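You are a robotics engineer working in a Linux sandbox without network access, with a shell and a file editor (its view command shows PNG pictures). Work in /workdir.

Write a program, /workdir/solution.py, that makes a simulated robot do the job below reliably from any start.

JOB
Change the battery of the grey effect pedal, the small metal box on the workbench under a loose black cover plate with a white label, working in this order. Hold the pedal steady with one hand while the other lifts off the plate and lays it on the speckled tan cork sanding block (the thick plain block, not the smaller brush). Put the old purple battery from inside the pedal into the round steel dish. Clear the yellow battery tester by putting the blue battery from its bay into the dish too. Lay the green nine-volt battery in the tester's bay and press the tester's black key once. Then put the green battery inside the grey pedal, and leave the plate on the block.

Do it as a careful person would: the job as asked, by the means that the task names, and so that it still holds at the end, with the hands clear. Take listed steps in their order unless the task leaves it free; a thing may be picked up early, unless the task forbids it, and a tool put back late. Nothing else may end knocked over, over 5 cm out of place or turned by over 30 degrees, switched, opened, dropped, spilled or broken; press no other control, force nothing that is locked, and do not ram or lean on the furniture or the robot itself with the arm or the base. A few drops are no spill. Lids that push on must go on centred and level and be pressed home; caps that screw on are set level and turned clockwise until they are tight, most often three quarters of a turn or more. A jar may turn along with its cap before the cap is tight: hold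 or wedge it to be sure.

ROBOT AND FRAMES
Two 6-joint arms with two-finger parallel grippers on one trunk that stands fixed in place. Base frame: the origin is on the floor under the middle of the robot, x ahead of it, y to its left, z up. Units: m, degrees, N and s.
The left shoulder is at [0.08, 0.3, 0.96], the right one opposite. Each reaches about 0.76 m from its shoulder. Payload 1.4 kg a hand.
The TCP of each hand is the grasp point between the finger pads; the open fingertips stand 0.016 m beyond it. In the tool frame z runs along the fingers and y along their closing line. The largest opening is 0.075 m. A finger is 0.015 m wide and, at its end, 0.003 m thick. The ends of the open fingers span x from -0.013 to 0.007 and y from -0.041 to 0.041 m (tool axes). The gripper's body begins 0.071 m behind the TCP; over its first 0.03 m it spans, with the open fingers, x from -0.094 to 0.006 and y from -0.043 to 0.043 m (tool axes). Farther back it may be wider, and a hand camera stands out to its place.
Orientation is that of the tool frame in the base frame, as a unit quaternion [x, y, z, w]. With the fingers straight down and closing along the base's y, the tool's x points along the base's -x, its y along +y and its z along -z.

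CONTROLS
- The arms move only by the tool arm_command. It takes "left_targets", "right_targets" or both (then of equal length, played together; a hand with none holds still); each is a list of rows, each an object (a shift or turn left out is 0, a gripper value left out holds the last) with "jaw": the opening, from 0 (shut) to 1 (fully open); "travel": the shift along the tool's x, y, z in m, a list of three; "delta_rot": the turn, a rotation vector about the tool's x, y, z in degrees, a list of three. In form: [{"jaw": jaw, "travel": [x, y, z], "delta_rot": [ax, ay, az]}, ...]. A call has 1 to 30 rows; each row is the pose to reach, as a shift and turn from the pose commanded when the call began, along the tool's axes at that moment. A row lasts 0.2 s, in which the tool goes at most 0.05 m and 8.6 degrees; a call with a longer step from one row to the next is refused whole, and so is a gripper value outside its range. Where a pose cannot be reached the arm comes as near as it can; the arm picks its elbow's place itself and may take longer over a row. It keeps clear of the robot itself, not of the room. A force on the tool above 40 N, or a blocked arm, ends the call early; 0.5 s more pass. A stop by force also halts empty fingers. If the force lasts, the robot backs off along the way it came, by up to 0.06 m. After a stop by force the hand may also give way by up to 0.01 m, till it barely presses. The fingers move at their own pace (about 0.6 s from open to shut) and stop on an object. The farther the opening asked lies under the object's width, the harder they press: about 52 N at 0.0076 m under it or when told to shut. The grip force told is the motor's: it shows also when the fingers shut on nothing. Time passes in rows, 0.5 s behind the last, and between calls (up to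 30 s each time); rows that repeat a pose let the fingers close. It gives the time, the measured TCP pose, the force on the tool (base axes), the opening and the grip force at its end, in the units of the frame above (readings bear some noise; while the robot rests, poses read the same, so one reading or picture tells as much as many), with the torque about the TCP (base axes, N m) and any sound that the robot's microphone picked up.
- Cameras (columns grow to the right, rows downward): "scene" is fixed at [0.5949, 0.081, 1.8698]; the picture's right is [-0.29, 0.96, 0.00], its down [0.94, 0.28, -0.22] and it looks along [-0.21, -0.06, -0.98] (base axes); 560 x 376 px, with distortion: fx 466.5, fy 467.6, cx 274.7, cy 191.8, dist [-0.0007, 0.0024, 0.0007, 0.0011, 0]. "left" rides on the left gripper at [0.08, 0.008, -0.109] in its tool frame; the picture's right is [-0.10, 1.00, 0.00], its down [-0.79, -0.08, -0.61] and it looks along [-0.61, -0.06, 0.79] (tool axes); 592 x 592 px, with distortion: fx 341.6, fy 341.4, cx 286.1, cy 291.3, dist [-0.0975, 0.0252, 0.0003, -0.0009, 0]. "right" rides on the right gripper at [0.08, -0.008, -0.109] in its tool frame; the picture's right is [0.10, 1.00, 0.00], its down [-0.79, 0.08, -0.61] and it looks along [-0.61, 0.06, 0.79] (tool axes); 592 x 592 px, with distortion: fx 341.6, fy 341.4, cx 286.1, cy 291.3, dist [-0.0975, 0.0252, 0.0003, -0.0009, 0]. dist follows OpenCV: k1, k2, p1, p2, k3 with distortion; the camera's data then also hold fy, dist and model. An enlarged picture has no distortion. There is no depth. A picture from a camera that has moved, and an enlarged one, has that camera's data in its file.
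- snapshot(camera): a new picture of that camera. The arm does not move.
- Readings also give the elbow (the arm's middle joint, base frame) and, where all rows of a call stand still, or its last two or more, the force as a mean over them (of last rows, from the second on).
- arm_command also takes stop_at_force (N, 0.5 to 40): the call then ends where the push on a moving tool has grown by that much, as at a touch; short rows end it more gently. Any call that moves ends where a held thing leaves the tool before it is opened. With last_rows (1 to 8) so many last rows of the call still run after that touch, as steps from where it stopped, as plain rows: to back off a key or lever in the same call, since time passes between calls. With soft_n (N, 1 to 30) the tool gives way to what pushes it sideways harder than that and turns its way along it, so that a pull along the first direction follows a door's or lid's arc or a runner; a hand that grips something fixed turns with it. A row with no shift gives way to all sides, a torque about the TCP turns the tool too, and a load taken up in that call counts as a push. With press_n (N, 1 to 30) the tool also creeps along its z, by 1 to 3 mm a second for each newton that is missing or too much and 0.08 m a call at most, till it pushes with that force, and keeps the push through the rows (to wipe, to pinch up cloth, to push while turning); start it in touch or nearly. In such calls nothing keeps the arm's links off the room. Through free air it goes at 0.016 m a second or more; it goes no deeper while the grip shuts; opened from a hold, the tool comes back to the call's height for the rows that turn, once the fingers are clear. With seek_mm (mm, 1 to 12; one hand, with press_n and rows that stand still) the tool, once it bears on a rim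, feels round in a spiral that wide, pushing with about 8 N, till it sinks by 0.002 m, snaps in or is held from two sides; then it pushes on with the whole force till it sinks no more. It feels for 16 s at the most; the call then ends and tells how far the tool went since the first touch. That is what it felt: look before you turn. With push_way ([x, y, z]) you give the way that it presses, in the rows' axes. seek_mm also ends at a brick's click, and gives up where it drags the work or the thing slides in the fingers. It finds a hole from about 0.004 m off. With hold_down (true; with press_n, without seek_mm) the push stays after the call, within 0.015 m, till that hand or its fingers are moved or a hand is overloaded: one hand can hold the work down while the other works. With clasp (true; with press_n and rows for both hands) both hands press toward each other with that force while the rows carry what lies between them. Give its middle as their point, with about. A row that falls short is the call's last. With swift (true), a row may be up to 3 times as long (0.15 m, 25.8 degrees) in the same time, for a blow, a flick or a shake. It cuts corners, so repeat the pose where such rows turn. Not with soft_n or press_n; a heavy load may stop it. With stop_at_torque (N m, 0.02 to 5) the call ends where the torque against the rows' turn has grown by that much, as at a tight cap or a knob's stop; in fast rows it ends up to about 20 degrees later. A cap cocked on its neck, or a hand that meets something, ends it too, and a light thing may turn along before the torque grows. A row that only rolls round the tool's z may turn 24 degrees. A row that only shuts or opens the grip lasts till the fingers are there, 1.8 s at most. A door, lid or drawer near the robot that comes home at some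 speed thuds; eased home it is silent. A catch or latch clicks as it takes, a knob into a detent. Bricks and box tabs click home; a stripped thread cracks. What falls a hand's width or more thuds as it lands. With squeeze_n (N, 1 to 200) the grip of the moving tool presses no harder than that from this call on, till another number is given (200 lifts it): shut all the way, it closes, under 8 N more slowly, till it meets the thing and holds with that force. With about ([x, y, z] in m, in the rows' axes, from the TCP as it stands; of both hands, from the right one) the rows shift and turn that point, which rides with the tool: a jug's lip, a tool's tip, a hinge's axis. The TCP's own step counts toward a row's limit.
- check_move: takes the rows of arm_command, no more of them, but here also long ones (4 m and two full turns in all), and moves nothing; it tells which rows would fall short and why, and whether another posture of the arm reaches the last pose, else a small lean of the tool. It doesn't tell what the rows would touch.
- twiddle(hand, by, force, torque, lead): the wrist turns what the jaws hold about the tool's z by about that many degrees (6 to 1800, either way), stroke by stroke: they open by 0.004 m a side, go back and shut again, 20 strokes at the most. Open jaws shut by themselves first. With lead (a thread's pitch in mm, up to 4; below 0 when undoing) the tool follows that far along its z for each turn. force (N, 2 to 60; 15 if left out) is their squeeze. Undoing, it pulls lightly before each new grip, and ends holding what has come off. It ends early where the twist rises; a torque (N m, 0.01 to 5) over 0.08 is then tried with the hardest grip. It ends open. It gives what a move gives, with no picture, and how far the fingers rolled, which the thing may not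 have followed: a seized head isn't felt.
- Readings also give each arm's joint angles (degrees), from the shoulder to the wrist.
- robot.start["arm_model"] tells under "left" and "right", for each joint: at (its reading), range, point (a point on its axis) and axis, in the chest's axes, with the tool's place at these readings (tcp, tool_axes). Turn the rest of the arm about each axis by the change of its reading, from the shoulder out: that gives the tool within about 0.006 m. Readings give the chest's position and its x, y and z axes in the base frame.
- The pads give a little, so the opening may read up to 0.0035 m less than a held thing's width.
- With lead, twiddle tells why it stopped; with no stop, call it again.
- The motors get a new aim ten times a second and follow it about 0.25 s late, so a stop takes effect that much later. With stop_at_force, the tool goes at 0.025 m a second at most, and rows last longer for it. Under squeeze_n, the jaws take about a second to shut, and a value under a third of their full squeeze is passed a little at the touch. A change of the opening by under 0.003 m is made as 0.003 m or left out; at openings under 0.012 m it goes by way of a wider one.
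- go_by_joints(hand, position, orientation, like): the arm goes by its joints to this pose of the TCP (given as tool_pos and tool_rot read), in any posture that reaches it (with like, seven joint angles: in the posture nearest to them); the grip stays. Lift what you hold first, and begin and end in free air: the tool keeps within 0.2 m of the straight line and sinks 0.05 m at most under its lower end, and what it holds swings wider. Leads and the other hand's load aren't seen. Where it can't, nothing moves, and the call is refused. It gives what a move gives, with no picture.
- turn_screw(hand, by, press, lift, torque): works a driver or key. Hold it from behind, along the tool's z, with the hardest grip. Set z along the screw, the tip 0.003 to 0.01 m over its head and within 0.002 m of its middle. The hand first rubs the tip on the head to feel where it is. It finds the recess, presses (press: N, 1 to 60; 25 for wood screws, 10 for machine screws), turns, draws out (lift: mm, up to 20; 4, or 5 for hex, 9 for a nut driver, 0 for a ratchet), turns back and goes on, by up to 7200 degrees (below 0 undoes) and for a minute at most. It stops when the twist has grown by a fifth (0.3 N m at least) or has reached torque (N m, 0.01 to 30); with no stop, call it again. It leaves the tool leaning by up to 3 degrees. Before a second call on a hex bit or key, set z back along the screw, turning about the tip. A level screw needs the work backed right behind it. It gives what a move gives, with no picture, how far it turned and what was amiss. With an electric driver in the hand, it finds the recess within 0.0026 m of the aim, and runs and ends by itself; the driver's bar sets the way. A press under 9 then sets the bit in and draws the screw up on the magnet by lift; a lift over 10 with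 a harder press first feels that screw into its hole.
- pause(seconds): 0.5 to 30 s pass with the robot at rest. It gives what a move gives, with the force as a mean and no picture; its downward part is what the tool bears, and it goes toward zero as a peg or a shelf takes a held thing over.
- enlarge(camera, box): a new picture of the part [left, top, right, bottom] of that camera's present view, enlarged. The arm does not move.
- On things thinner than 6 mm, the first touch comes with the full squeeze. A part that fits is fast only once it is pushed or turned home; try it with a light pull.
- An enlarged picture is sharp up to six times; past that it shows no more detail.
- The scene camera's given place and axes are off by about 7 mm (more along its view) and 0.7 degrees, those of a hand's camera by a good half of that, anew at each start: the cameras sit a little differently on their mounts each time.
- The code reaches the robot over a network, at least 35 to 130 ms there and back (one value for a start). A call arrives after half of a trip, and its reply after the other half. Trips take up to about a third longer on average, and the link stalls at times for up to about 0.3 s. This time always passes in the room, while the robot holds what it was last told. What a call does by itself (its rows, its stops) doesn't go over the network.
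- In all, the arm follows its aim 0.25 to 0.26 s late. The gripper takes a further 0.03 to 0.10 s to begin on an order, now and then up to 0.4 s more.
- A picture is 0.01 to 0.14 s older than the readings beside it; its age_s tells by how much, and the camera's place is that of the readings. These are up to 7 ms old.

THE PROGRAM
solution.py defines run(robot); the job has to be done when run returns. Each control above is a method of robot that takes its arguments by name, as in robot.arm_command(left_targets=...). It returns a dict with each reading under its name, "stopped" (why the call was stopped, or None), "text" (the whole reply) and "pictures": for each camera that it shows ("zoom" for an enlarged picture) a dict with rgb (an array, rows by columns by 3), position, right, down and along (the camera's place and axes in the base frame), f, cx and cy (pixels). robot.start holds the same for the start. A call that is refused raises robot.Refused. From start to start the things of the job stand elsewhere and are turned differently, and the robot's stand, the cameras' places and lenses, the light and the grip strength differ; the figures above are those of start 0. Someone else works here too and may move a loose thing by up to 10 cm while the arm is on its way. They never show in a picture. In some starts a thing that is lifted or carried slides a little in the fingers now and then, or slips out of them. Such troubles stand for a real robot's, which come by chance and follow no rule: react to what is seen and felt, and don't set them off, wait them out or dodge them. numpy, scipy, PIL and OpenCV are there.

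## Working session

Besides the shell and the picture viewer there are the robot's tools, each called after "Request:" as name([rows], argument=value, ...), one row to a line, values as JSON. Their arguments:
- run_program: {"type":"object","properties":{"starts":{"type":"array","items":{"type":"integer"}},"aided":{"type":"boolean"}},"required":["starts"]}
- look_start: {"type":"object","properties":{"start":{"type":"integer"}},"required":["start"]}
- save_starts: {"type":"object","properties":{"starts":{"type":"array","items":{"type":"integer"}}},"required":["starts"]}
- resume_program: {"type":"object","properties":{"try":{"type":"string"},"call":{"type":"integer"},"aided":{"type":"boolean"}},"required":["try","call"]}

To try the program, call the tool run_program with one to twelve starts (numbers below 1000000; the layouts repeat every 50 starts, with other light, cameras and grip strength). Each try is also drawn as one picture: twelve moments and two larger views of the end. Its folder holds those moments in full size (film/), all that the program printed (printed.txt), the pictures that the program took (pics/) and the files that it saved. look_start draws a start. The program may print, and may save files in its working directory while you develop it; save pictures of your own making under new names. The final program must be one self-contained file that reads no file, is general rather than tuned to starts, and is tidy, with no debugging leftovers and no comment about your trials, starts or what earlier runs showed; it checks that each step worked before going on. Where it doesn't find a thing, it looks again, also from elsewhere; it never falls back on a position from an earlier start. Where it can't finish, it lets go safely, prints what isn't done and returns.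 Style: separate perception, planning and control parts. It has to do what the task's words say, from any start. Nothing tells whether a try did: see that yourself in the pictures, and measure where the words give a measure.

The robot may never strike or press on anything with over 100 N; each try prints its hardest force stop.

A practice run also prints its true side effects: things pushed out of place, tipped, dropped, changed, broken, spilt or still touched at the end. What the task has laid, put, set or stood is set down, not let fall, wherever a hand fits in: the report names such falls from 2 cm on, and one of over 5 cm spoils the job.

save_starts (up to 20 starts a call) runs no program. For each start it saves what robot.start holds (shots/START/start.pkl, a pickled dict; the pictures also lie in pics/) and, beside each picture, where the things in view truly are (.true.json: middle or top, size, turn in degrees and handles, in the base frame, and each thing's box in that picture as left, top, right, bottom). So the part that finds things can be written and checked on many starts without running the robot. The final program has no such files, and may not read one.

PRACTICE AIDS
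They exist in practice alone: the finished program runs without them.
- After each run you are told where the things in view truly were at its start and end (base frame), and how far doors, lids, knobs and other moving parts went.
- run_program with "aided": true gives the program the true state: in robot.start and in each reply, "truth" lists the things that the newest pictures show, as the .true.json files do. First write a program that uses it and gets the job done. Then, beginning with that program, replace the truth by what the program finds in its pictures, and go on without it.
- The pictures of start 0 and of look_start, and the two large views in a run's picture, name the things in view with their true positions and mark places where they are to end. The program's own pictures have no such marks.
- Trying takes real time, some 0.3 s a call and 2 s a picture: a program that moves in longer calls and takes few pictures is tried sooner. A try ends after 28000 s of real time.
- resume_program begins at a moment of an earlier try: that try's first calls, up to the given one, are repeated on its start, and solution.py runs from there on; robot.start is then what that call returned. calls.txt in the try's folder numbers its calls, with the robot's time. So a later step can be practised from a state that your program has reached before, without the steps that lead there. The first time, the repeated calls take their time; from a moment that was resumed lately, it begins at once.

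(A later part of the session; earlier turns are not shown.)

```bash
cd /workdir; cat src/60_drive.py src/62_hand.py src/64_lookout.py
```

```text
# ======================================================================================
# Control: driving the joints
# ======================================================================================

class Mishap(Exception):
    """Something went otherwise than planned; the step can be tried again."""


class Slip(Mishap):
    """A load left the fingers."""


class Misplaced(Mishap):
    """A thing is not where the plan had it."""


class Stuck(Exception):
    """The job cannot go on."""


class Drive:
    """Moves one arm's joints to where they are wanted, allowing for their friction.

    A joint rests short of its command by `PLAY`, on the side it came from, plus a `bias`.
    """

    PLAY = np.array([0.15, 0.5, 0.4, 0.33, 0.2, 0.2])

    def __init__(self, robot, side):
        self.robot, self.side = robot, side
        chest = Pose(robot.start["chest position"], np.array(robot.start["chest axes"]).T)
        self.model = Kinematics(robot.start["arm_model"][side], chest)
        self.lag, self.bias, self.sounds = np.zeros(6), np.zeros(6), []
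        self.tool = self.q = self.opening = None
        self.read(robot.start)

    def read(self, reply):
        def get(name):
            return reply[f"{self.side}_{name}"]
        self.tool = Pose(get("tool_pos"), Rotation.from_quat(get("tool_rot")).as_matrix())
        q = np.array(get("joint angles"))[self.model.joints]
        tool, slopes = self.model.slopes(q)
        self.q = q + np.linalg.pinv(slopes[:3]) @ (self.tool.p - tool.p)
        self.opening = get("gripper_width")
        self.sounds.append(str(reply.get("heard", "")))

    def _commands(self, path, speed):
        """Joint commands, one for each row, that lead along the path."""
        lag, start, commands = self.lag, self.q, []
        for goal in path:
            way = goal - start
            poses = [self.model.forward(start + way * share)[0] for share in np.linspace(0, 1, 7)]
            shift, angle = 6 * np.max([a.gap(b) for a, b in zip(poses, poses[1:])], 0)
            count = max(1, math.ceil(shift / (0.2 * speed)), math.ceil(angle / 5.5))
            slack = self.bias + np.sign(way) * self.PLAY - lag
            lag = lag + np.clip(slack, -2 * np.abs(way), 2 * np.abs(way))
            if way.any():
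                commands += [start + way * share + lag for share in np.r_[1:count + 1, count] / count]
            start = goal
        return commands

    def _play(self, commands, jaw=None, **options):
        """One call with a row for each joint command, and one more for the jaw if given."""
        last = self.q + self.lag
        origin = self.model.forward(last)[0].inverse()
        steps = [origin @ self.model.forward(command)[0] for command in commands]
        rows = [{"travel": s.p.tolist(), "delta_rot": np.degrees(rotvec(s.R)).tolist()} for s in steps]
        if jaw is not None:
            rows.append({**(rows[-1] if rows else {}), "jaw": jaw})
        reply = self.robot.arm_command(**{f"{self.side}_targets": rows}, **options)
        self.read(reply)
        stopped = reply["stopped"] or next((key for key in reply if "out of reach" in key), None)
        self.lag = self.bias.copy() if stopped else [last, *commands][-1] - self.q
        return stopped

    def follow(self, path, speed, free, dwell):
        """Go through joint waypoints and dwell some rows; gives the reason for an early stop."""
        last_way = path[-1] - (self.q if len(path) == 1 else path[-2])
        commands = self._commands(path, speed)
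        commands += commands[-1:] * dwell
        for first in range(0, len(commands), 30):
            stopped = self._play(commands[first:first + 30])
            if stopped:
                return stopped
        if free:
            self.bias += 0.6 * (np.abs(last_way) > 0.5) * np.clip(path[-1] - self.q, -1, 1)
        return None

    def jaws(self, opening, squeeze=None, relax=False):
        """Work the fingers; with `relax` the arm first stops pushing on what it touches."""
        eased = self.q + self.bias + np.clip(self.lag - self.bias, -0.6 * self.PLAY, 0.6 * self.PLAY)
        self._play([eased] * 2 * relax, float(np.clip(opening / OPENING, 0, 1)),
                   **({"squeeze_n": squeeze} if squeeze else {}))


# ======================================================================================
# Control: a hand with its camera
# ======================================================================================

class Hand:
    """Moves a gripper in true coordinates, and knows what it holds."""

    def __init__(self, robot, side):
        self.robot, self.side, self.sign = robot, side, 1 if side == "left" else -1
        self.drive = Drive(robot, side)
        self.calibration = Calibration(self.drive.model)
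        self.mount = self.drive.tool.inverse() @ View(robot.start["pictures"][side]).pose
        self.gains = None
        self.load = self.grip = self.firm_grip = None

    @property
    def pose(self):
        return self.calibration.pose(self.drive.q)

    def balls(self):
        balls = hand_balls(round(self.drive.opening, 3), self.sign)
        if self.load is None:
            return balls
        load = self.load.shape.balls
        return np.vstack([balls, np.c_[self.grip.local(load[:, :3]), load[:, 3]]])

    def tip_balls(self):
        """The points of the fingers and of their load."""
        balls = self.balls()
        return balls[balls[:, 3] == 0]

    def obstacle(self, pose=None, opening=None):
        """This hand as a thing to keep away from, as it is or as it will be."""
        q = self.drive.q if pose is None else self.calibration.solve(pose)[0]
        return Thing(f"{self.side} hand", hand_shape(opening or self.drive.opening, self.sign),
                     self.calibration.pose(q), self.drive.model.spine(q))

    # Seeing

    def calibrate_mount(self):
        """Fix the camera's place on the hand by where it sees the fingertips."""
        view = View(self.robot.enlarge(camera=self.side, box=[156, 150, 426, 420])["pictures"]["zoom"])
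        view.pose = self.drive.tool.inverse() @ view.pose
        fingers = Thing("fingers", fingers_shape(self.drive.opening), Pose())
        fit = Fit(view, spread(4.5 * MM, 0.35), [(fingers, spread(0, 0))]).search()
        if fit.quality(fingers) < 0.65:
            return False
        self.mount = fit.camera
        return True

    def view(self):
        picture = self.robot.snapshot(camera=self.side)["pictures"][self.side]
        view = View(picture, 1.0 if self.gains is None else self.gains)
        view.pose = self.pose @ self.mount
        balls = hand_balls(round(self.drive.opening, 3), self.sign)
        fingers, body = balls[:, 3] == 0, (balls[:, 3] > 0) & (balls[:, 0] < 0) & (balls[:, 2] > -0.1)
        for part in (fingers & (balls[:, 1] > 0), fingers & (balls[:, 1] < 0), body):
            view.cover(self.pose(balls[part, :3]), balls[part, 3] + 1.5 * MM)
        if self.gains is None:
            self.gains = view.balance()
        return view

    def check_grip(self, view, others):
        """Measure how the load sits in the fingers: it may slide and swing between them."""
        load = self.load.at(self.pose @ self.firm_grip.inverse())
        slopes = np.kron(np.eye(2), self.pose.R)
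        slopes[:3, 3:] = np.cross(self.pose.R.T, load.pose.p - self.pose(TIP)).T
        # One picture tells distances worst, so the pick may have been off along the line of sight.
        depth, fits = np.r_[unit(load.pose.p - view.pose.p) * 2 * MM, 0, 0, 0], []
        for slide, swing in ((1.2 * MM, 2), (5 * MM, 12)):
            play = np.diag(np.r_[slide, 0.8 * MM, slide, np.radians([1.5, swing, 1.5])] ** 2)
            doubt = slopes @ play @ slopes.T + np.outer(depth, depth)
            fits.append(Fit(view, spread(0, 0), [(load, doubt)], others).search(12, 2))
            if fits[0].quality(load) > 0.88 and fits[0].cost < 12:
                break
        firm, loose = (fit.quality(load) - 0.01 * fit.cost for fit in (fits[0], fits[-1]))
        fit = fits[-1] if loose > firm + 0.12 else fits[0]
        if fit.quality(load) > 0.5:
            self.load.pose = fit.pose_of(load)
            self.grip = self.load.pose.inverse() @ self.pose
            if fit is not fits[0]:
                self.firm_grip = self.grip

    def hide_in(self, view):
        """Mark this arm as hiding part of another camera's picture."""
        joints, balls = self.drive.model.forward(self.drive.q)[1], self.balls()
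        for k in range(1, 4):
            view.cover(joints[k:k + 2], np.full(2, 0.045))
        for part in (balls[:, 2] > -0.06, (balls[:, 2] <= -0.06) & (balls[:, 0] < 0), balls[:, 0] >= 0.02):
            view.cover(self.pose(balls[part, :3]), balls[part, 3] + 4 * MM)

    # Moving

    def angles(self, pose):
        q, margin = self.calibration.solve(pose)
        if margin < 0.5:
            raise Mishap(f"the {self.side} arm does not reach there")
        return q

    def follow(self, path, speed, free=True):
        """Go through joint waypoints. Near full stretch the arm is given time to come to rest."""
        ends = Pose.stack([self.pose, self.calibration.pose(path[-1])])
        dwell = 5 if self.calibration.spare(ends).min() < 8 else 0
        stopped = self.drive.follow(path, speed, free, dwell)
        if self.load is not None:
            self.load.pose = self.pose @ self.grip.inverse()
            if stopped:
                self.drive.jaws(0.0)
            if not self.has_load():
                lost = self._let_go(TUMBLED)
                raise Slip(f"the {lost.name} slipped out of the {self.side} hand", lost)
        if stopped:
            raise Mishap(f"the {self.side} arm stopped ({stopped})")

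    def go(self, pose, speed=0.06, free=True):
        """Move the tool along a straight line."""
        count = math.ceil(max(self.pose.gap(pose)[0], MM) / 0.025)
        way = [self.angles(self.pose.toward(pose, (k + 1) / count)) for k in range(count)]
        self.follow(way, speed, free)

    def rise(self, by, speed=0.06):
        """Straight up as far as the arm reaches, else up at the shoulder."""
        goal = self.pose.raised(by)
        if self.calibration.solve(goal)[1] > 2 and self.calibration.spare(goal) > 5:
            self.go(goal, speed)
        else:
            self.follow([self.drive.q - np.eye(6)[1] * by / 0.008], speed)

    def miss(self, goal):
        """How far the tool is from a goal: across the fingers, along them, in height, in heading."""
        across = unit(goal.R[:, 1] * [1, 1, 0])
        error, along = goal.p - self.pose.p, np.cross(across, Z)
        return np.array([error @ across, error @ along, error[2],
                         math.degrees(math.asin(self.pose.R[:, 1] @ along))])

    def trim(self, goal, tolerance):
        """Small sideways corrections, made at the wrist, where friction matters least."""
        across, scale = unit(goal.R[:, 1] * [1, 1, 0]), np.array([1 / MM, 1 / MM, 0.3 / MM, 1])
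        gain, last, height = 0.9, np.zeros(4), self.miss(goal)[2]
        for _ in range(4):
            miss = self.miss(goal) - [0, 0, height, 0]
            if (np.abs(miss) < 0.6 * np.array([tolerance, 1.5 * tolerance, np.inf, 1.2])).all():
                return
            if miss * scale @ last < -0.5 * last @ last:
                gain /= 2
            last, slopes = miss * scale, self.drive.model.slopes(self.drive.q)[1][:, 3:]
            slopes = scale[:, None] * np.array([across @ slopes[:3], np.cross(across, Z) @ slopes[:3],
                                                slopes[2], np.degrees(slopes[5])])
            step = np.linalg.solve(slopes.T @ slopes + 0.05 * np.eye(3), slopes.T @ last)
            self.follow([self.drive.q + np.r_[0, 0, 0, gain * np.clip(step, -2, 2)]], 0.03, free=False)

    def steer(self, goal, tolerance):
        """Bring the tool closer to a goal; tells whether it was there already."""
        miss, angle = np.abs(self.miss(goal)), self.pose.gap(goal)[1]
        if (miss < [tolerance, 1.5 * tolerance + 0.5 * MM, 4 * MM, 1.2 + tolerance / MM / 2]).all() and angle < 4:
            return True
        if miss[:3].max() > 4 * MM or angle > 3:
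            self.go(goal)
        self.trim(goal, tolerance)
        return False

    def lower(self, point, push=0.0, slack=2 * MM):
        """Down to a point in the present attitude; gives how far above it the tool ends.

        The arm is soft: aiming `push` lower only makes sure of a touch.
        """
        R, extra, short = self.pose.R, 0.0, np.inf
        for _ in range(3):
            self.go(Pose(point - Z * (push + extra), R), 0.025, free=False)
            last, short = short, self.pose.p[2] - point[2]
            if short < slack or last - short < 2 * MM:
                break
            extra = min(short, 5 * MM)
        return short

    # Gripping

    def _let_go(self, doubt):
        thing, self.load, self.grip, self.firm_grip = self.load, None, None, None
        thing.held, thing.handled, thing.doubt, thing.trust = False, True, doubt, 0.0
        return thing

    def open(self, opening):
        if self.load is not None:
            self._let_go(TOUCHED)
            self.drive.jaws(opening, relax=True)
        elif abs(opening - self.drive.opening) > 1.5 * MM:
            self.drive.jaws(opening)

    def has_load(self):
        return -7 * MM < self.drive.opening - width_at(self.load, self.grip) < 4 * MM

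    def take(self, thing, squeeze):
        """Shut the fingers on a thing."""
        opening = self.drive.opening
        self.drive.jaws(0.0, squeeze)
        self.load, self.grip = thing, seated(thing.pose.inverse() @ self.pose)
        if not self.has_load():
            self._let_go(TUMBLED)
            self.drive.jaws(opening)
            raise Mishap(f"the {self.side} hand missed the {thing.name}")
        # A battery held by its ends is shorter where the fingers are over its terminals.
        missing = max(0.0, width_at(thing, self.grip) - self.drive.opening - MM)
        self.grip = self.firm_grip = self.grip.shifted(-X * abs(self.grip.R[0, 1]) * missing / 2)
        thing.held = True


# ======================================================================================
# Control: both hands, and getting the cameras to where they see
# ======================================================================================

class Crew:
    """The two hands, which keep out of each other's way."""

    def __init__(self, robot, planner):
        self.planner, self.holder = planner, None
        self.left, self.right = self.hands = Hand(robot, "left"), Hand(robot, "right")

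    def free(self):
        return [hand for hand in self.hands if hand is not self.holder]

    def idle(self):
        return [hand for hand in self.free() if hand.load is None]

    def carrier(self):
        return next((hand for hand in self.hands if hand.load is not None), None)

    def fixed(self):
        """The hand that stays where it is, as an obstacle."""
        return [self.holder.obstacle()] if self.holder else []

    def screens(self, hand):
        return [other.obstacle() for other in self.hands if other is not hand]

    def travel(self, hand, q):
        """Over everything to a place above `q`, once the other hand is out of the way."""
        self.park(*(other for other in self.idle() if other is not hand))
        self._travel(hand, q)

    def _travel(self, hand, q):
        route = self.planner.route(hand, q, self.screens(hand))
        hand.follow(route, 0.15 if hand.load is None else 0.11)

    def park(self, *hands):
        for hand in hands:
            rest = Pose((0.27, 0.34 * hand.sign, 1.06), lean(0, 15))
            if hand.pose.gap(rest)[0] > 0.04:
                self._travel(hand, hand.angles(rest))

    def withdraw(self, hand):
        """Straight up till the fingers and their load are over the things around them."""
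        height = self.planner.headroom(hand.pose, hand.tip_balls())
        if height > 0:
            hand.rise(height + 2 * MM)


class Lookout:
    """Takes pictures and keeps the scene and the hands' calibrations up to date."""

    SWEEP = [(0.44, 0.12), (0.44, -0.12), (0.56, 0.2), (0.56, -0.2), (0.42, 0.32), (0.42, -0.32),
             (0.54, 0.02), (0.54, -0.02), (0.64, 0.3), (0.64, -0.3), (0.62, 0.08), (0.62, -0.08)]

    def __init__(self, robot, scene, planner, crew):
        self.robot, self.scene, self.planner, self.crew = robot, scene, planner, crew
        self.gains, self.last = None, None

    def look(self, hand, *wanted):
        """One picture from a hand: it places the hand, its load and the things in view.

        Gives the things that it shows; those `wanted` or missing are sought all over it.
        Where all seem out of place at once, it is more likely the hand that is.
        """
        scene, screens = self.scene, self.crew.screens(hand) + [hand.load] * (hand.load is not None)
        for jolted in (False, True):
            view = hand.view()
            if hand.load is not None:
                hand.check_grip(view, scene.standing())
            camera_spread = hand.calibration.expect(hand.drive.q, view.pose, jolted)
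            fit, seen, missing = scene.track(view, camera_spread, screens)
            if fit or len(missing) < 2:
                break
        camera, found = fit.camera if fit else view.pose, []
        for thing in scene.things:
            if thing in missing:
                thing.doubt, thing.trust = thing.doubt + ROUGH, min(thing.trust, 0.62)
            quality = fit.quality(thing) if thing in seen else 0.0
            if thing in missing or thing in wanted and (not quality or max(quality, thing.trust) < 0.86):
                least = min(0.85, max(thing.trust, 0.62 * (thing not in wanted)) + 0.05)
                found.append(scene.find(thing, view, camera, screens, max(least, quality + 0.05)))
        if any(found):
            fit, seen, _ = scene.track(view, camera_spread, screens)
        if fit:
            hand.calibration.learn(hand.drive.q, fit)
            self.last = view, fit.camera
        if hand.load is not None:
            hand.load.pose = hand.pose @ hand.grip.inverse()
        return seen

    def survey(self):
        """A picture from the fixed camera, with the idle hands out of it; gives what it shows."""
        scene = self.scene
        self.crew.park(*self.crew.idle())
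        view = View(self.robot.snapshot(camera="scene")["pictures"]["scene"],
                    1.0 if self.gains is None else self.gains)
        for hand in self.crew.hands:
            hand.hide_in(view)
        if self.gains is None:
            self.gains = view.balance()
        fit, seen, _ = scene.track(view, spread(3 * MM, 0.2), close=False)
        camera = fit.camera if fit else view.pose
        if len(self.crew.idle()) == 2:
            self.planner.places = scene.bare_places(view, camera)
        return seen + [thing for thing in scene.exposed() if thing not in seen
                       and scene.find(thing, view, camera, least=0.68 * thing.measured)]

    def look_at(self, point, thing, distance, swing=0.0, hand=None):
        """Look at a point with the given hand or the nearer one; tells if the thing is seen.

        Where no arm gets that close, it looks from farther off.
        """
        carrier = self.crew.carrier()
        viewers = sorted([carrier] if carrier else self.crew.free(),
                         key=lambda h: (h is not hand, -h.sign * point[1]))
        for farther, viewer in itertools.product((0, 0.04, 0.08, 0.13), viewers):
            q = self.planner.viewpoint(viewer, point, distance + farther, swing, self.crew.fixed())
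            if q is not None:
                self.crew.travel(viewer, q)
                return thing in self.look(viewer, thing)
        return False

    def inspect(self, thing, hand=None):
        """Measure a thing from close by, seeking it all over the bench if need be."""
        for point, distance, swing in self._leads(thing):
            thing.trust = 0.0
            if self.look_at(point, thing, distance, swing, hand):
                if (np.linalg.norm(thing.pose.p - point) < 0.04 and distance < 0.15
                        or self.look_at(thing.pose.p, thing, 0.105, 0.0, hand)):
                    if thing in self.scene.batteries:
                        self.scene.read_print(thing, *self.last)
                    return
        raise Stuck(f"the {thing.name} cannot be found")

    def _leads(self, thing):
        """Points to look at, each with a distance and a swing of the hand."""
        if thing.pose is not None:
            yield thing.pose.p, 0.105, 0
            thing.doubt = thing.doubt + ROUGH
        self.survey()
        for distance, swing in ((0.105, 0), (0.13, 50), (0.09, -50)):
            if thing.pose is not None:
                yield thing.pose.p, distance, swing
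        for swing, (x, y) in itertools.product((0, 45), self.SWEEP):
            yield np.array([x, y, BENCH]), 0.16, swing

    def get_ready(self):
        """Raise the hands, find the things from above, and calibrate each hand's camera."""
        crew = self.crew
        for hand in crew.hands:
            if hand.pose.p[2] < 0.98:
                hand.go(Pose((0.28, 0.3 * hand.sign, 1.0), lean(0, 4)), 0.12)
        self.survey()
        for hand in crew.hands:
            for x, y in ((0.46, 0.1), (0.5, 0.24), (0.46, 0.34)):
                crew.travel(hand, self.planner.viewpoint(hand, np.array([x, y * hand.sign, BENCH]), 0.16))
                if hand.calibrate_mount():
                    break
            self.look(hand)
```

```bash
cd /workdir; cat dev/build.sh; cat dev/inject.py; cat dev/dbg.py; ls runs | tail -12; cat dev/replay.py; cat dev/t40.py
```

```text
#!/bin/bash
# build.sh [extra files]: concatenates src (and extras) into solution.py, and src alone into dev/sol.py
cd /workdir
cat src/*.py > dev/sol.py
cat src/*.py "$@" > solution.py

# ---- practice only: let the plate fall part of the way through its first carry, to try the recovery
_travel0=Crew._travel; _dropped=[]
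def _travel1(self,hand,q):
    if hand.load is not None and hand.load.name=='plate' and not _dropped:
        f=np.random.default_rng(int(hand.robot.start['pictures']['scene']['rgb'].sum())).uniform(-0.1,1.0); _dropped.append(f)
        way=self.planner.route(hand,q,self.screens(hand))
        hand.follow(way[:2]+[way[1]+(way[2]-way[1])*max(f,0.01)],0.11)
        hand.drive.jaws(0.075); hand.drive.jaws(0.0); print('INJECTED DROP at %.2f'%f)
        hand.follow([hand.drive.q+np.eye(6)[1]*-0.3],0.05)
    _travel0(self,hand,q)
Crew._travel=_travel1
def main(spy):
    job=Job(spy); steps=job.steps; job.steps=lambda:steps()[:2]; job.run()
# ---- debugging harness (not part of the final program)
import pickle, time, traceback, builtins
np.set_printoptions(suppress=True,precision=1,linewidth=200)
_out=open('trace.txt','w')
def note(*a): builtins.print(*a,file=_out,flush=True)
_NAMES={'grey effect pedal':'pedal','pedal base plate':'plate','battery tester':'tester','sanding block':'block','steel parts dish':'dish','old nine-volt battery':'purple battery','blue nine-volt battery':'blue battery','green nine-volt battery':'green battery'}
class Spy:
    def __init__(s,robot): s.r=robot; s.start=robot.start; s.Refused=robot.Refused; s.n=0; s.truth={}; s.pic=None; s.views=[]
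    def __getattr__(s,n):
        def f(**k):
            r=getattr(s.r,n)(**k); s.n+=1
            for t in r.get('truth',[]) or []:
                if t['name'] in _NAMES: s.truth[_NAMES[t['name']]]=t
            if r.get('pictures'): s.pic=list(r['pictures'].values())[0]; s.picn=s.n
            if n=='arm_command':
                h='left' if 'left_targets' in k else 'right'; rows=k[h+'_targets']
                extra=[f'{kk}={str(v)[:160]}' for kk,v in r.items() if v and not kk.startswith(('left_','right_','chest','text','pictures','clock','truth','left joints','right joints'))]
                note(f"   #{s.n} t={r['clock']:.0f} {h} rows={len(rows)}",f"jaw={rows[-1]['jaw']*75:.1f}" if 'jaw' in rows[-1] else '',np.array(r[h+'_tool_pos'])*1e3,'w=%.1f g=%.0f F='%(r[h+'_gripper_width']*1e3,r[h+'_gripper_force']),np.array(r[h+'_contact_force']),*extra)
            return r
        return f
def _ypr(T):
    y=T.R[:,1]; yaw=math.degrees(math.atan2(-y[0],y[1])); f=turn(Z,yaw)[:,0]; z=T.R[:,2]
    return f'yaw {yaw:.0f} pitch {math.degrees(math.atan2(z@f,-z[2])):.0f} roll {math.degrees(math.asin(y[2])):.0f}'
def _mv(m):
    if m is None: return 'None'
    T=m.anchor.pose@m.tool
    return f'{m.hand.side} {m.anchor.name} cost {m.cost:.2f} at {T.p*1e3} {_ypr(T)} open {m.opening*1e3:.0f}'
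def _wrap(cls,name,before=None,after=None):
    f=getattr(cls,name)
    def g(self,*a,**k):
        if before: before(self,*a,**k)
        t=time.process_time(); r=f(self,*a,**k)
        if after: after(self,r,time.process_time()-t,*a,**k)
        return r
    setattr(cls,name,g)
_fits=[]
for _n in('search','refine'): _wrap(Fit,_n,after=lambda f,r,t,*a,**k:_fits.append(f) if not _fits or _fits[-1] is not f else None)
def _draw(job,tag):
    if not _fits: return
    im=np.uint8(255*(_fits[-1].view.rgb[:,:,::-1]/255)**0.8); im[_fits[-1].view.covered]//=2; im=cv2.resize(im,None,fx=1.5,fy=1.5,interpolation=cv2.INTER_CUBIC); done=set()
    for f in _fits[::-1]:
        for t,e in zip(f.things,f.edges()):
            if t.name in done or not len(e): continue
            done.add(t.name); o,s=e.match(f.view,2)
            for p,oo,ss in zip(e.pixels,o,s):
                q=(p+.5)*1.5-.5; cv2.circle(im,(int(q[0]*16),int(q[1]*16)),16,(0,255,0) if ss>.5 and abs(oo)<1.5 else (0,0,255),-1,cv2.LINE_AA,4)
    cv2.imwrite(f'v{job.robot.picn:03d}_{tag}.jpg',im,[1,88])
def _things(job,seen):
    Q={}
    for f in _fits:
        for t in f.things:
            if t.name in f.matched: Q[t.name]=(f.quality(t),f.seen[t.name])
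    o=[]
    for t in job.scene.things:
        if t.name in Q:
            tr=job.robot.truth.get(t.name); e=''
            if tr and t.pose is not None: e=f" e{(t.pose.p-tr['centre'])*1e3}{wrap(t.pose.yaw-tr['yaw'],360 if 'batt' in t.name else 180):.0f}" if t.name!='dish' else f" e{(t.pose.p-tr['centre'])*1e3}"
            o.append(f"{t.name[:3]}{'' if t in seen else '*' if t.held else '?'} {Q[t.name][0]:.2f}/{Q[t.name][1]}{e}")
    return ' | '.join(o)
_looks=[]
def _save(L,kind,hand,w):
    def P(p): return None if p is None else (p.p.copy(),p.R.copy())
    _looks.append(dict(kind=kind,side=hand and hand.side,wanted=[t.name for t in w],opened=not L.scene.covered(L.scene.pedal),things=[(t.name,P(t.pose),t.doubt.copy(),t.held) for t in L.scene.things],trust={t.name:t.trust for t in L.scene.things},
        hands={h.side:dict(q=h.drive.q.copy(),opening=h.drive.opening,state=h.calibration.state.copy(),cov=h.calibration.cov.copy(),last=h.calibration.last,mount=P(h.mount),gains=h.gains,load=h.load and h.load.name,grip=P(h.grip),firm=P(h.firm_grip)) for h in L.crew.hands},gains=L.gains))
def _keep(L):
    p=dict(L.robot.pic); p['rgb']=cv2.imencode('.jpg',p['rgb'][:,:,::-1],[1,97,cv2.IMWRITE_JPEG_SAMPLING_FACTOR,cv2.IMWRITE_JPEG_SAMPLING_FACTOR_444])[1]
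    _looks[-1].update(pic=p,n=L.robot.picn,truth=dict(L.robot.truth),after=[(t.name,t.pose and (t.pose.p,t.pose.R)) for t in L.scene.things])
def _prelook(job,hand,*w): _fits.clear(); hand.before=hand.pose; _save(job,'look',hand,w)
def _look(job,seen,t,hand,*w):
    note(f'  look #{job.robot.picn} {hand.side} {t:.1f}s/m{hand.calibration.spare(hand.pose):.0f} corr',hand.before.twist_to(hand.pose)*np.r_[[1e3]*3,[57.3]*3],_things(job,seen)); _draw(job,hand.side); _keep(job)
    if hand.load is not None: G=hand.grip.inverse(); note('     grip',G.p*1e3,'SLID' if hand.grip is hand.firm_grip else '',_ypr(hand.pose),'load tilt',np.degrees(np.arcsin(hand.load.pose.R[2,:2])))
_wrap(Lookout,'look',_prelook,_look)
_wrap(Lookout,'survey',lambda j:(_fits.clear(),j.crew.park(*j.crew.idle()),_save(j,'survey',None,())),lambda j,seen,t:(note(f'  survey #{j.robot.picn} {t:.1f}s',_things(j,seen)),_draw(j,'scene'),_keep(j)))
_wrap(Hand,'calibrate_mount',lambda h:_fits.clear(),lambda h,r,t:note('  mount',h.side,r,h.mount.p*1e3,_fits[-1].quality(_fits[-1].things[0])))
_wrap(Hand,'steer',lambda h,g,tol:note('  steer miss',h.miss(g)*[1e3,1e3,1e3,1],'angle %.1f'%h.pose.gap(g)[1]))
_wrap(Hand,'lower',None,lambda h,r,t,p,*a,**k:note('  lowered; off by',(h.pose.p-p)*1e3,a,k))
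_wrap(Job,'approach',lambda j,m,*a,**k:note(' approach',_mv(m)))
_wrap(Planner,'next_carry',None,lambda j,r,t,*a:note(f' plan {t:.1f}s',r and (_mv(r[0]),'->',r[1].anchor.name,getattr(r[1],'places',[''])[0])))
_wrap(Job,'move',lambda j,t,*a,**k:note('MOVE',t.name))
_wrap(Lookout,'inspect',lambda j,t,*a,**k:note('INSPECT',t.name))
def print(*a): builtins.print(*a); note('PRINT',*a)
def main(spy): Job(spy).run()
def run(robot):
    t=time.time(); spy=Spy(robot)
    try: main(spy)
    except Exception: note(traceback.format_exc()); builtins.print(traceback.format_exc()[-500:])
    pickle.dump(dict(start={k:v for k,v in robot.start.items() if k!='pictures'},looks=_looks),open('looks.pkl','wb'))
    note('TRUTH',*[f"{k[:3]} {np.array(v['centre'])*1e3} yaw {v.get('yaw')} tilt {v.get('tilt')};" for k,v in spy.truth.items()])
    builtins.print('real time %.0f'%(time.time()-t))
030_start68
030_start69
030_start70
030_start71
031_start72
031_start73
031_start74
031_start75
031_start76
031_start77
031_start78
031_start80
"""Offline replay of one look: replay(run, n) rebuilds the state and calls Lookout.look again."""
import sys,os; sys.path.insert(0,'/workdir/dev')
src=open('/workdir/dev/sol.py').read()+open('/workdir/dev/dbg.py').read().replace("open('trace.txt','w')","open(os.devnull,'w') if os.environ.get('QUIET') else __import__('sys').stdout")
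exec(src)
import glob
os.makedirs('/tmp/rp',exist_ok=True)
class Fake:
    Refused=RuntimeError
    def __init__(s,start,L): s.start=start; s.L=L; s.truth=L['truth']; s.picn=L['n']; s.pic=dict(L['pic']); s.pic['rgb']=cv2.imdecode(L['pic']['rgb'],1)[:,:,::-1].copy()
    def snapshot(s,camera): return {'pictures':{camera:s.pic}}
def load(run):
    return pickle.load(open(glob.glob(f'/workdir/runs/{run}*/looks.pkl')[0],'rb'))
def rebuild(D,n):
    L=next(l for l in D['looks'] if l.get('n')==n); start=dict(D['start'])
    start['pictures']=pickle.load(open('/workdir/shots/0/start.pkl','rb'))['pictures']
    job=Job(Fake(start,L)); P=lambda p:None if p is None else Pose(*p)
    by={t.name:t for t in job.scene.things}
    for name,p,d,h in L['things']: by[name].pose,by[name].doubt,by[name].held=P(p),d,h
    for l in D['looks']:
        for nm,_,_,h in l['things']: by[nm].handled|=h and l.get('n',1e9)<n
    for name,v in L.get('trust',{}).items(): by[name].trust=v
    for h in job.crew.hands:
        s=L['hands'][h.side]; h.drive.q,h.drive.opening=s['q'],s['opening']; c=h.calibration; c.state,c.cov,c.last=s['state'].copy(),s['cov'].copy(),s['last']
        LL=[l for l in D['looks'] if 'n' in l]
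        for a,b in zip(LL,LL[1:]):
            if a['n']<n and a['side']==h.side:
                c2=Calibration(h.drive.model); c2.state=b['hands'][h.side]['state']; q=a['hands'][h.side]['q']; c.map_shifts.append(c2.pose(q).p-h.drive.model.forward(q)[0].p)
        h.mount,h.gains,h.load,h.grip,h.firm_grip=P(s['mount']),s['gains'],by.get(s['load']),P(s['grip']),P(s['firm'])
    job.lookout.gains=L['gains']; job.crew.park=lambda *a:None
    return job,L,by
def replay(D,n):
    job,L,by=rebuild(D,n); os.chdir('/tmp/rp')
    if L['kind']=='look': job.lookout.look(getattr(job.crew,L['side']),*[by[w] for w in L['wanted']])
    else: job.lookout.survey()
    return job
if __name__=='__main__':
    D=load(sys.argv[1])
    for n in (map(int,sys.argv[2:]) if sys.argv[2:] else [l['n'] for l in D['looks'] if 'n' in l]): replay(D,n)
"""Plans of a recorded run made again with the present planner."""
from replay import *
import replay as rp,time,re,io
rp._out=io.StringIO()
P=builtins.print
def sp(m,lift=0.03):
    T=m.anchor.pose@m.tool; c=m.hand.calibration
    return ' spare %.0f/%.0f read %.0f'%(c.spare(T),c.spare(T.raised(lift)),c.solve(T.raised(lift))[1])
for run in sys.argv[1:]:
    D=load(run); lines=open(glob.glob(f'/workdir/runs/{run}*/trace.txt')[0]).read().split('\n')
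    LL=[l for l in D['looks'] if 'n' in l]; ns=[l['n'] for l in LL]
    j0,L0,_=rebuild(D,ns[0]); v=View(j0.robot.pic); v.balance(); places=Scene.bare_places(v,v.pose)
    P('==',run); last=None; thing=None; done=False
    for ln in lines:
        m=re.match(r'  (look|survey) #(\d+)',ln)
        if m: last=int(m[2])
        if ln.startswith('MOVE'): thing=ln[5:]; ngreen=0
        first=ln.startswith(' approach') and 'pedal' in ln and thing=='plate' and not done
        if ln.startswith(' plan') or first:
            k=ns.index(last); job,L,by=rebuild(D,ns[k+1]); s=job.scene; pl=job.planner; pl.places=places; t=time.time()
            if first:
                done=True; r=pl.hold_and_pick(job.crew.hands,OnBlock(s,s.block))
                P(' old',ln[10:80]); [P('   new',rp._mv(m),sp(m,0.02)) for m in r or []]; r or P('   NONE'); continue
            tgt=re.search(r"'->', '(\w+)'",ln); tgt=tgt and tgt[1]
            if thing=='plate': continue
            g=InDish(s,s.dish) if thing[0] in 'pb' else InPedal(s,s.pedal) if tgt=='pedal' or InBay(s,s.tester).met(s.green) else InBay(s,s.tester)
            r=pl.next_carry(job.crew.hands,by[thing],g,0)
            P(' old',ln[11:75],tgt)
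            if not r: P('   NONE'); continue
            put=pl.place(r[0].hand,by[thing],seated(r[0].tool),r[1])
            P('   new',rp._mv(r[0]),sp(r[0]),'->',r[1].anchor.name,'%.1f'%put.cost,sp(put),'%.0fs'%(time.time()-t))
    del D
```

```bash
cd /workdir; cat src/30_vision.py src/32_search.py
```

```text
# ======================================================================================
# Perception: pictures, and fitting shapes to them
# ======================================================================================

# How well the pose of a thing is known: from afar, from close by, after a touch, after a fall.
ROUGH, FINE = spread(4 * MM, 4, 0, 0), spread(0.8 * MM, 0.8, 0, 0)
TOUCHED, TUMBLED = spread(3 * MM, 4, 0.3 * MM, 0.3), spread(5 * MM, 10, 4 * MM, 14)


class View:
    """One picture with its lens, and the pose at which its camera is believed to be."""

    def __init__(self, picture, gains=1.0):
        self.rgb = np.float32(picture["rgb"] * gains)
        axes = np.array([picture["right"], picture["down"], picture["along"]]).T
        self.pose = Pose(picture["position"], Rotation.from_matrix(axes).as_matrix())
        self.focal = np.array([picture["f"], picture.get("fy", picture["f"])])
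        self.centre = np.array([picture["cx"], picture["cy"]])
        self.dist = picture.get("dist", np.zeros(5))
        self.size = np.array(self.rgb.shape[1::-1])
        self.covered = np.zeros(self.rgb.shape[:2], bool)
        self._cache = {}

    def project(self, points, pose=None):
        local = (pose or self.pose).local(points)
        depth = np.maximum(local[..., 2], 1e-3)
        x, y = np.clip(local[..., 0] / depth, -1e3, 1e3), np.clip(local[..., 1] / depth, -1e3, 1e3)
        k1, k2, p1, p2, k3 = self.dist
        r = np.minimum(x * x + y * y, 2.5)
        gain = 1 + r * (k1 + r * (k2 + r * k3))
        bent = (x * gain + 2 * p1 * x * y + p2 * (r + 2 * x * x),
                y * gain + 2 * p2 * x * y + p1 * (r + 2 * y * y))
        return np.stack(bent, -1) * self.focal + self.centre

    def shows(self, pixels, border=4):
        inside = ((pixels > border) & (pixels < self.size - 1 - border)).all(-1)
        u, v = np.moveaxis(np.clip(pixels, 0, self.size - 1).astype(int), -1, 0)
        return inside & ~self.covered[v, u]

    def cover(self, points, radii):
        """Mark the hull of these balls as hidden."""
        depth = self.pose.local(points)[:, 2]
        ahead = depth > 0.02
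        if ahead.any():
            ring = np.exp(1j * np.arange(8) * np.pi / 4).view(float).reshape(-1, 2)
            rims = (self.project(points[ahead])[:, None]
                    + ring * (radii[ahead] * self.focal[0] / depth[ahead])[:, None, None])
            hull = cv2.convexHull(np.int32(np.clip(rims, -5000, 5000)).reshape(-1, 2))
            cv2.fillConvexPoly(self.covered.view(np.uint8), hull, 1)

    def balance(self):
        """Take the colour cast out of the picture, going by the bench's wood; gives the gains."""
        bench = np.mgrid[0.36:0.7:0.005, -0.4:0.4:0.005, BENCH:1].reshape(3, -1).T
        pixels = self.project(bench)
        u, v = pixels[self.shows(pixels)].astype(int).T
        ratios = self.rgb[v, u] / np.maximum(self.rgb[v, u, 1:2], 1)
        wood = ratios[(ratios[:, 0] - ratios[:, 2] > 0.15) & (self.rgb[v, u, 1] > 50)]
        gains = np.clip(WOOD / np.median(wood, 0), 0.8, 1.2) ** 0.65 if len(wood) > 200 else 1.0
        self.rgb, self._cache = np.float32(self.rgb * gains), {}
        return gains

    def channel(self, name):
        if name not in self._cache:
            self._cache[name] = np.float32(CHANNELS[name](cv2.GaussianBlur(self.rgb, (0, 0), 0.7)))
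        return self._cache[name]

    def sample(self, image, pixels):
        pixels = np.float32(np.clip(pixels, -1e4, 1e4))
        return cv2.remap(image, pixels[..., 0], pixels[..., 1], cv2.INTER_LINEAR,
                         borderMode=cv2.BORDER_REPLICATE)

    def response(self, channel, sector, shrink):
        """How much of an edge faces the way of `sector` (of 16), in a shrunk picture."""
        key = (channel, sector, shrink)
        if key not in self._cache:
            if (channel, shrink) not in self._cache:
                small = cv2.resize(self.channel(channel), None, fx=1 / shrink, fy=1 / shrink,
                                   interpolation=cv2.INTER_AREA)
                self._cache[channel, shrink] = [cv2.Sobel(small, cv2.CV_32F, *d) / 4
                                                for d in ((1, 0), (0, 1))]
            gx, gy = self._cache[channel, shrink]
            c, s = math.cos(sector * np.pi / 8), math.sin(sector * np.pi / 8)
            edge = np.clip((gx * c + gy * s - np.abs(gy * c - gx * s) - 0.04) / 0.45, 0, 1)
            edge = cv2.GaussianBlur(cv2.dilate(edge, np.ones((2, 2)), anchor=(0, 0)), (0, 0), 0.8)
            self._cache[key] = edge
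        return self._cache[key]


class Thing:
    """A shape with the pose at which it is believed to be (None while that is unknown).

    `doubt` is that pose's covariance and `trust` the best match that a close picture gave it.
    A hand also has a `spine`, the middle line of its arm.
    """

    def __init__(self, name, shape, pose=None, spine=None):
        self.name, self.shape, self.pose, self.spine = name, shape, pose, spine
        self.doubt, self.trust = ROUGH, 0.0
        self.held = self.handled = self.fell = False

    @property
    def measured(self):
        return self.pose is not None and self.doubt[0, 0] < (2 * MM) ** 2

    @property
    def top(self):
        return self.pose(self.shape.balls[:, :3])[:, 2].max()

    def at(self, pose):
        return Thing(self.name, self.shape, pose)


def in_sight(view, camera, points, owner, others):
    """Which of the points on a thing are in the picture, hidden neither by it nor by others."""
    keep = view.shows(view.project(points, camera)) & (camera.local(points)[:, 2] > 0.03)
    ends = points + unit(camera.p - points) * 2.5 * MM
    for thing in (owner, *others):
        if keep.any():
            keep[keep] = ~thing.shape.blocks(thing.pose.local(camera.p), thing.pose.local(ends[keep]),
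                                             -1.2 * MM if thing is owner else 0.5 * MM)
    return keep


class Edges:
    """The edge samples of a thing that a camera should see."""

    def __init__(self, view, camera, thing, others=()):
        rows, pose = thing.shape.rows, thing.pose
        if thing.shape.side_rows is not None and unit(camera.p - pose.p)[2] < 0.56:
            rows = thing.shape.side_rows
        points = pose(rows[:, 0:3])
        tangent, face, side = (rows[:, k:k + 3] @ pose.R.T for k in (3, 6, 9))
        sight = unit(camera.p - points)
        facing, siding = (face * sight).sum(1), (side * sight).sum(1)
        rounded = rows[:, 12] >= 0
        outward = unit(np.cross(tangent, sight))
        outward *= np.sign((outward * (face + side)).sum(1))[:, None]
        points += outward * np.maximum(rows[:, 12:13], 0)
        side = np.where(rounded[:, None], outward, side)
        keep = np.where(rounded, facing * siding < 0, facing > 0.12)
        self.possible = max(1, keep.sum())
        keep[keep] = in_sight(view, camera, points[keep], thing, others)
        self.points, self.pixels = points[keep], view.project(points[keep], camera)
        self.along = unit(view.project(self.points + tangent[keep] * 1e-4, camera) - self.pixels)
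        across = view.project(self.points + side[keep] * 1e-4, camera) - self.pixels
        self.normal = self.along[:, ::-1] * [1, -1]
        self.normal *= (np.sign((self.normal * across).sum(1)) * rows[keep, 14])[:, None]
        self.channels = rows[keep, 13].astype(int)

    def __len__(self):
        return len(self.points)

    def match(self, view, reach):
        """Offset along each normal to the likeliest edge in the picture, and its strength."""
        steps = np.arange(-math.ceil(reach) - 2.0, math.ceil(reach) + 2.5, 0.5)
        line = self.pixels[:, None] + steps[:, None] * self.normal[:, None]
        profile = np.zeros(line.shape[:2])
        for index in np.unique(self.channels):
            mine, image = self.channels == index, view.channel(CHANNEL_NAMES[index])
            profile[mine] = np.mean([view.sample(image, line[mine] + k * self.along[mine, None])
                                     for k in (-1.5, 0.0, 1.5)], 0)
        rise = profile[:, 4:] - profile[:, :-4]
        left, mid, right, steps = rise[:, :-2], rise[:, 1:-1], rise[:, 2:], steps[3:-3]
        worth = np.sqrt(np.maximum(mid, 0)) * np.exp(-0.5 * (steps / reach) ** 2)
        best = np.argmax(worth * ((mid >= left) & (mid > right)), 1)
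        a, b, c = (v[np.arange(len(best)), best] for v in (left, mid, right))
        peak = (b >= a) & (b > c)
        offset = steps[best] + 0.25 * (c - a) / np.maximum(2 * b - a - c, 1e-6) * peak
        tinted = self.channels >= CHANNEL_NAMES.index("green")
        if tinted.any():
            # In a blurred picture, colour spills from the brighter side of an edge to the darker.
            beside = self.pixels[:, None] + (offset[:, None, None] + [[-2], [2]]) * self.normal[:, None]
            outside, inside = view.sample(view.channel("log light"), beside).T
            offset = offset + 1.5 * (inside - outside) * tinted
        return offset, np.clip((b - 0.04) / 0.16, 0, 1) * peak


class Fit:
    """Joint fit of a camera's pose and of things' poses to the edges in one picture.

    `subjects` pairs each thing with the covariance of its pose; `others` only hide edges.
    """

    def __init__(self, view, camera_spread, subjects, others=(), camera=None):
        self.view, self.others = view, list(others)
        self.priors = [camera or view.pose] + [thing.pose for thing, _ in subjects]
        self.spreads = [camera_spread] + [cov for _, cov in subjects]
        self.things = [thing for thing, _ in subjects]
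        self.poses = list(self.priors)
        self.matched, self.seen, self.shown, self.cost = {}, {}, {}, 0.0
        self.information = self._prior()[0]

    @property
    def camera(self):
        return self.poses[0]

    def _index(self, thing):
        return 1 + [subject.name for subject in self.things].index(thing.name)

    def pose_of(self, thing):
        return self.poses[self._index(thing)]

    def covariance(self, thing=None):
        """What doubt is left about a thing's pose, or about the camera's."""
        k = 0 if thing is None else 6 * self._index(thing)
        return np.linalg.inv(self.information)[k:k + 6, k:k + 6]

    def _placed(self):
        return [thing.at(pose) for thing, pose in zip(self.things, self.poses[1:])]

    def _beside(self, thing):
        return [other for other in self._placed() + self.others if other.name != thing.name]

    def edges(self):
        return [Edges(self.view, self.camera, thing, self._beside(thing)) for thing in self._placed()]

    def colouring(self, thing):
        """The share of a battery's visible faces that have its colour."""
        grid = np.mgrid[-1:1:13j, -1:1:7j, -1:1:5j].reshape(3, -1).T
        normals = np.where(np.abs(grid) == 1, grid, 0)
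        pose, face = self.pose_of(thing), np.abs(normals).sum(1) == 1
        points = pose(grid[face] * (thing.shape.extent - X * 1.5 * MM) - X * 1.5 * MM)
        facing = np.maximum((normals[face] @ pose.R.T * unit(self.camera.p - points)).sum(1), 0)
        facing *= in_sight(self.view, self.camera, points, thing.at(pose), self._beside(thing))
        colours = self.view.sample(self.view.rgb, self.view.project(points, self.camera)[None])
        return tint(colours, thing.shape.colour)[0] @ facing / max(facing.sum(), 1.0)

    def _slopes(self, points, k):
        """Pixel motion of points on thing k for a twist of the camera and of that thing."""
        pixels = self.view.project(points, self.camera)
        shift = np.stack([(self.view.project(points + a * 1e-5, self.camera) - pixels) / 1e-5
                          for a in np.eye(3)], -1)
        slopes = np.zeros((len(points), 2, 6 * len(self.poses)))
        for index, sign in ((0, -1), (k + 1, 1)):
            arm = (points - self.poses[index].p)[:, None]
            slopes[..., 6 * index:6 * index + 6] = sign * np.concatenate(
                [shift, np.cross(arm, shift)], -1)
        return slopes

    def _prior(self):
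        weight = np.zeros((6 * len(self.poses),) * 2)
        for k, cov in enumerate(self.spreads):
            weight[6 * k:6 * k + 6, 6 * k:6 * k + 6] = np.linalg.inv(cov)
        return weight, np.concatenate([a.twist_to(b) for a, b in zip(self.priors, self.poses)])

    def _step(self, slopes, offsets, weights):
        weight, drift = self._prior()
        self.information = slopes.T @ (slopes * weights[:, None]) + weight
        step = np.linalg.solve(self.information, slopes.T @ (offsets * weights) - weight @ drift)
        self.poses = [pose.nudged(twist) for pose, twist in zip(self.poses, step.reshape(-1, 6))]

    def refine(self, reaches=(7, 5, 4, 3, 2, 1.5, 1.5)):
        for reach in reaches:
            parts = []
            for k, edges in enumerate(self.edges()):
                if len(edges):
                    offset, strength = edges.match(self.view, reach)
                    slopes = np.einsum("ni,nij->nj", edges.normal, self._slopes(edges.points, k))
                    parts.append((slopes, offset,
                                  strength / (1 + (2 * offset / reach) ** 2) / (0.6 + 0.4 * reach) ** 2))
            if parts:
                self._step(*map(np.concatenate, zip(*parts)))
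        for thing, edges in zip(self.things, self.edges()):
            good = 0.0
            if len(edges):
                offset, strength = edges.match(self.view, 2.0)
                slack = 1.0 + 0.35 * MM * self.view.focal[0] / np.linalg.norm(
                    edges.points - self.camera.p, axis=1)
                good = (strength * np.exp(-0.5 * (offset / slack) ** 2)).sum()
            self.matched[thing.name], self.seen[thing.name] = good, len(edges)
            self.shown[thing.name] = len(edges) / edges.possible
        weight, drift = self._prior()
        self.cost = drift @ weight @ drift
        return self

    def quality(self, thing):
        """The share of the thing's visible edges that the picture bears out."""
        return self.matched[thing.name] / max(self.seen[thing.name], 12)

    def search(self, draws=24, keep=3):
        """Refine from the best of several starts, each slid over the picture to fit."""
        random = np.random.default_rng(0)
        roots = [np.linalg.cholesky(cov) for cov in self.spreads]
        edges = self.edges()
        if not sum(map(len, edges)):
            return self.refine(())
        slopes = np.concatenate([self._slopes(e.points, k) for k, e in enumerate(edges)]).mean(0)
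        wander = slopes @ np.linalg.inv(self._prior()[0]) @ slopes.T
        radius = float(np.clip(3 * math.sqrt(np.linalg.eigvalsh(wander)[-1]), 8, 150))
        extent = np.ptp(np.concatenate([e.pixels for e in edges]), axis=0).max()
        shrink = int(np.clip(extent / 45, 1, 4))
        starts = []
        for draw in range(draws):
            self.poses = [prior.nudged(root @ random.normal(size=6) * (draw > 0))
                          for prior, root in zip(self.priors, roots)]
            self._slide(edges, None)
            found = self.edges()
            score, shift = self._best_shift(found, radius, shrink)
            if score > 0:
                self._slide(found, shift)
                weight, drift = self._prior()
                starts.append((score - 0.3 * drift @ weight @ drift, draw, self.poses))
        results = []
        for poses in [self.priors] + [s[2] for s in sorted(starts, reverse=True)[:keep]]:
            self.poses = poses
            self.refine((2 * shrink + 2, 1.5 * shrink + 1.5, 4, 3, 2))
            merit = sum(self.matched.values()) - 0.25 * sum(self.seen.values()) - 0.5 * self.cost
            results.append((merit, len(results), self.poses))
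        self.poses = max(results)[2]
        return self.refine((3, 2, 1.5, 1.5))

    def _slide(self, edges, shift):
        """Move the poses so that the edges land `shift` pixels on (None: where `edges` were)."""
        slopes, offsets = [], []
        for k, e in enumerate(edges):
            if len(e):
                points = e.points if shift is not None else self.poses[k + 1](
                    self.priors[k + 1].local(e.points))
                slopes.append(self._slopes(points, k))
                offsets.append(e.pixels - self.view.project(points, self.camera)
                               + (0 if shift is None else shift))
        slopes, offsets = np.concatenate(slopes), np.concatenate(offsets)
        if shift is None:
            slopes, offsets = slopes.mean(0), offsets.mean(0)
            cov = np.linalg.inv(self._prior()[0])
            step = cov @ slopes.T @ np.linalg.solve(slopes @ cov @ slopes.T + np.eye(2), offsets)
            self.poses = [p.nudged(t) for p, t in zip(self.poses, step.reshape(-1, 6))]
        else:
            self._step(slopes.reshape(-1, slopes.shape[-1]), offsets.ravel(),
                       np.full(offsets.size, 0.1))

    def _best_shift(self, edges, radius, shrink):
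        r = math.ceil(radius / shrink)
        score = np.zeros((2 * r + 1, 2 * r + 1), np.float32)
        for e in edges:
            sectors = np.round(np.arctan2(e.normal[:, 1], e.normal[:, 0]) * 8 / np.pi).astype(int) % 16
            for (u, v), sector, channel in zip((e.pixels // shrink).astype(int), sectors, e.channels):
                patch = self.view.response(CHANNEL_NAMES[channel], sector, shrink)[
                    max(v - r, 0):v + r + 1, max(u - r, 0):u + r + 1]
                top, left = max(r - v, 0), max(r - u, 0)
                score[top:top + patch.shape[0], left:left + patch.shape[1]] += patch
        v, u = np.unravel_index(score.argmax(), score.shape)
        return float(score[v, u]), np.array([u - r, v - r], float) * shrink


# ======================================================================================
# Perception: finding a thing anywhere on the bench
# ======================================================================================

class Overhead:
    """A picture redrawn as a map of a level plane (rows along x, columns along y)."""

    CORNER, CELLS, CELL = np.array([0.20, -0.48]), (260, 480), 2 * MM

    def __init__(self, view, camera, z):
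        fine = np.stack(np.indices(2 * np.array(self.CELLS)), -1) * self.CELL / 2 + self.CORNER
        points = np.concatenate([fine - self.CELL / 4, np.full(fine.shape[:2] + (1,), z)], -1)
        pixels = view.project(points, camera)
        sight = unit(points - camera.p)
        self.valid = view.shows(pixels) & (sight @ camera.R[:, 2] > 0.3) & (sight[..., 2] < -0.2)
        self.rgb, self.z = view.sample(view.rgb, pixels), z
        self._looks = {}

    def _coarse(self, image):
        return cv2.resize(np.float32(image), self.CELLS[::-1], interpolation=cv2.INTER_AREA)

    def look(self, name):
        """How much each cell has of a look, from 0 to 1."""
        if name not in self._looks:
            self._looks[name] = self._coarse(self._look(name) * self.valid)
        return self._looks[name]

    def _look(self, name):
        if name == "valid":
            return self.valid
        rgb = cv2.GaussianBlur(self.rgb, (0, 0), 1.0)
        if name in TINTS:
            return tint(rgb, name)
        warm, yellow, light = CHANNELS["warm"](rgb), CHANNELS["yellow"](rgb), rgb.mean(-1)
        bench = self.valid & (warm > 0.5)
        if not bench.any():
            return np.zeros_like(light)
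        wood_warm, wood_yellow, wood_light = (np.median(v[bench]) for v in (warm, yellow, light))
        tan, light = ramp(warm / wood_warm, 0.45, 0.7), light / wood_light
        if name == "yellow":
            return ramp(yellow - wood_yellow, 0.35, 0.7)
        if name == "wood":
            return tan * ramp(yellow - wood_yellow, 0.7, 0.35)
        if name == "dark":
            return ramp(light, 0.9, 0.65) * (1 - tan)
        if name == "pale":
            return ramp(light, 0.55, 0.85) * (1 - tan)
        blue = cv2.GaussianBlur(self.rgb[..., 1:].mean(-1), (0, 0), 0.8) / wood_light
        bends = [np.abs(cv2.filter2D(blue, -1, np.outer(*k))) for k in itertools.permutations(
            ([0, 0, 0, 1, 0, 0, 0], [-1, 0, 0, 2, 0, 0, -1]))]
        rough = cv2.medianBlur(np.float32(cv2.blur(np.minimum(*bends), (5, 5))), 5)
        return ramp(rough / np.median(rough[bench]), 1.5, 3.5) * tan * ramp(light, 0.6, 0.9)

    def spots(self, shape, count=4):
        """The places where the shape's patches fit best: (score, x, y, yaw), best first."""
        reach = int(np.linalg.norm(shape.extent[:2]) / self.CELL) + 12
        u, v = np.mgrid[-reach:reach + 1, -reach:reach + 1] * self.CELL / MM
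        yaws = np.arange(0, shape.period, 15)
        scores = np.zeros((len(yaws), *self.CELLS), np.float32)
        for score, c, s in zip(scores, np.cos(np.radians(yaws)), np.sin(np.radians(yaws))):
            x, y = c * u + s * v, c * v - s * u
            for look, weight, area, hole in shape.patches:
                mask = np.float32(area(x, y) & ~hole(x, y))
                total, seen = (cv2.filter2D(self.look(name), -1, mask / mask.sum(),
                                            borderType=cv2.BORDER_CONSTANT) for name in (look, "valid"))
                score += weight * total / np.maximum(seen, 0.7 if weight > 0 else 0.2)
        found = []
        for _ in range(count):
            k, i, j = np.unravel_index(scores.argmax(), scores.shape)
            found.append((float(scores[k, i, j]), *(self.CORNER + self.CELL * np.array([i, j])), yaws[k]))
            near = np.hypot(*(np.indices(self.CELLS).T - (i, j)).T) * self.CELL < shape.extent[0]
            scores[(np.abs(wrap(yaws - yaws[k], shape.period)) <= 45)[:, None, None] & near] = -1
        return found
```

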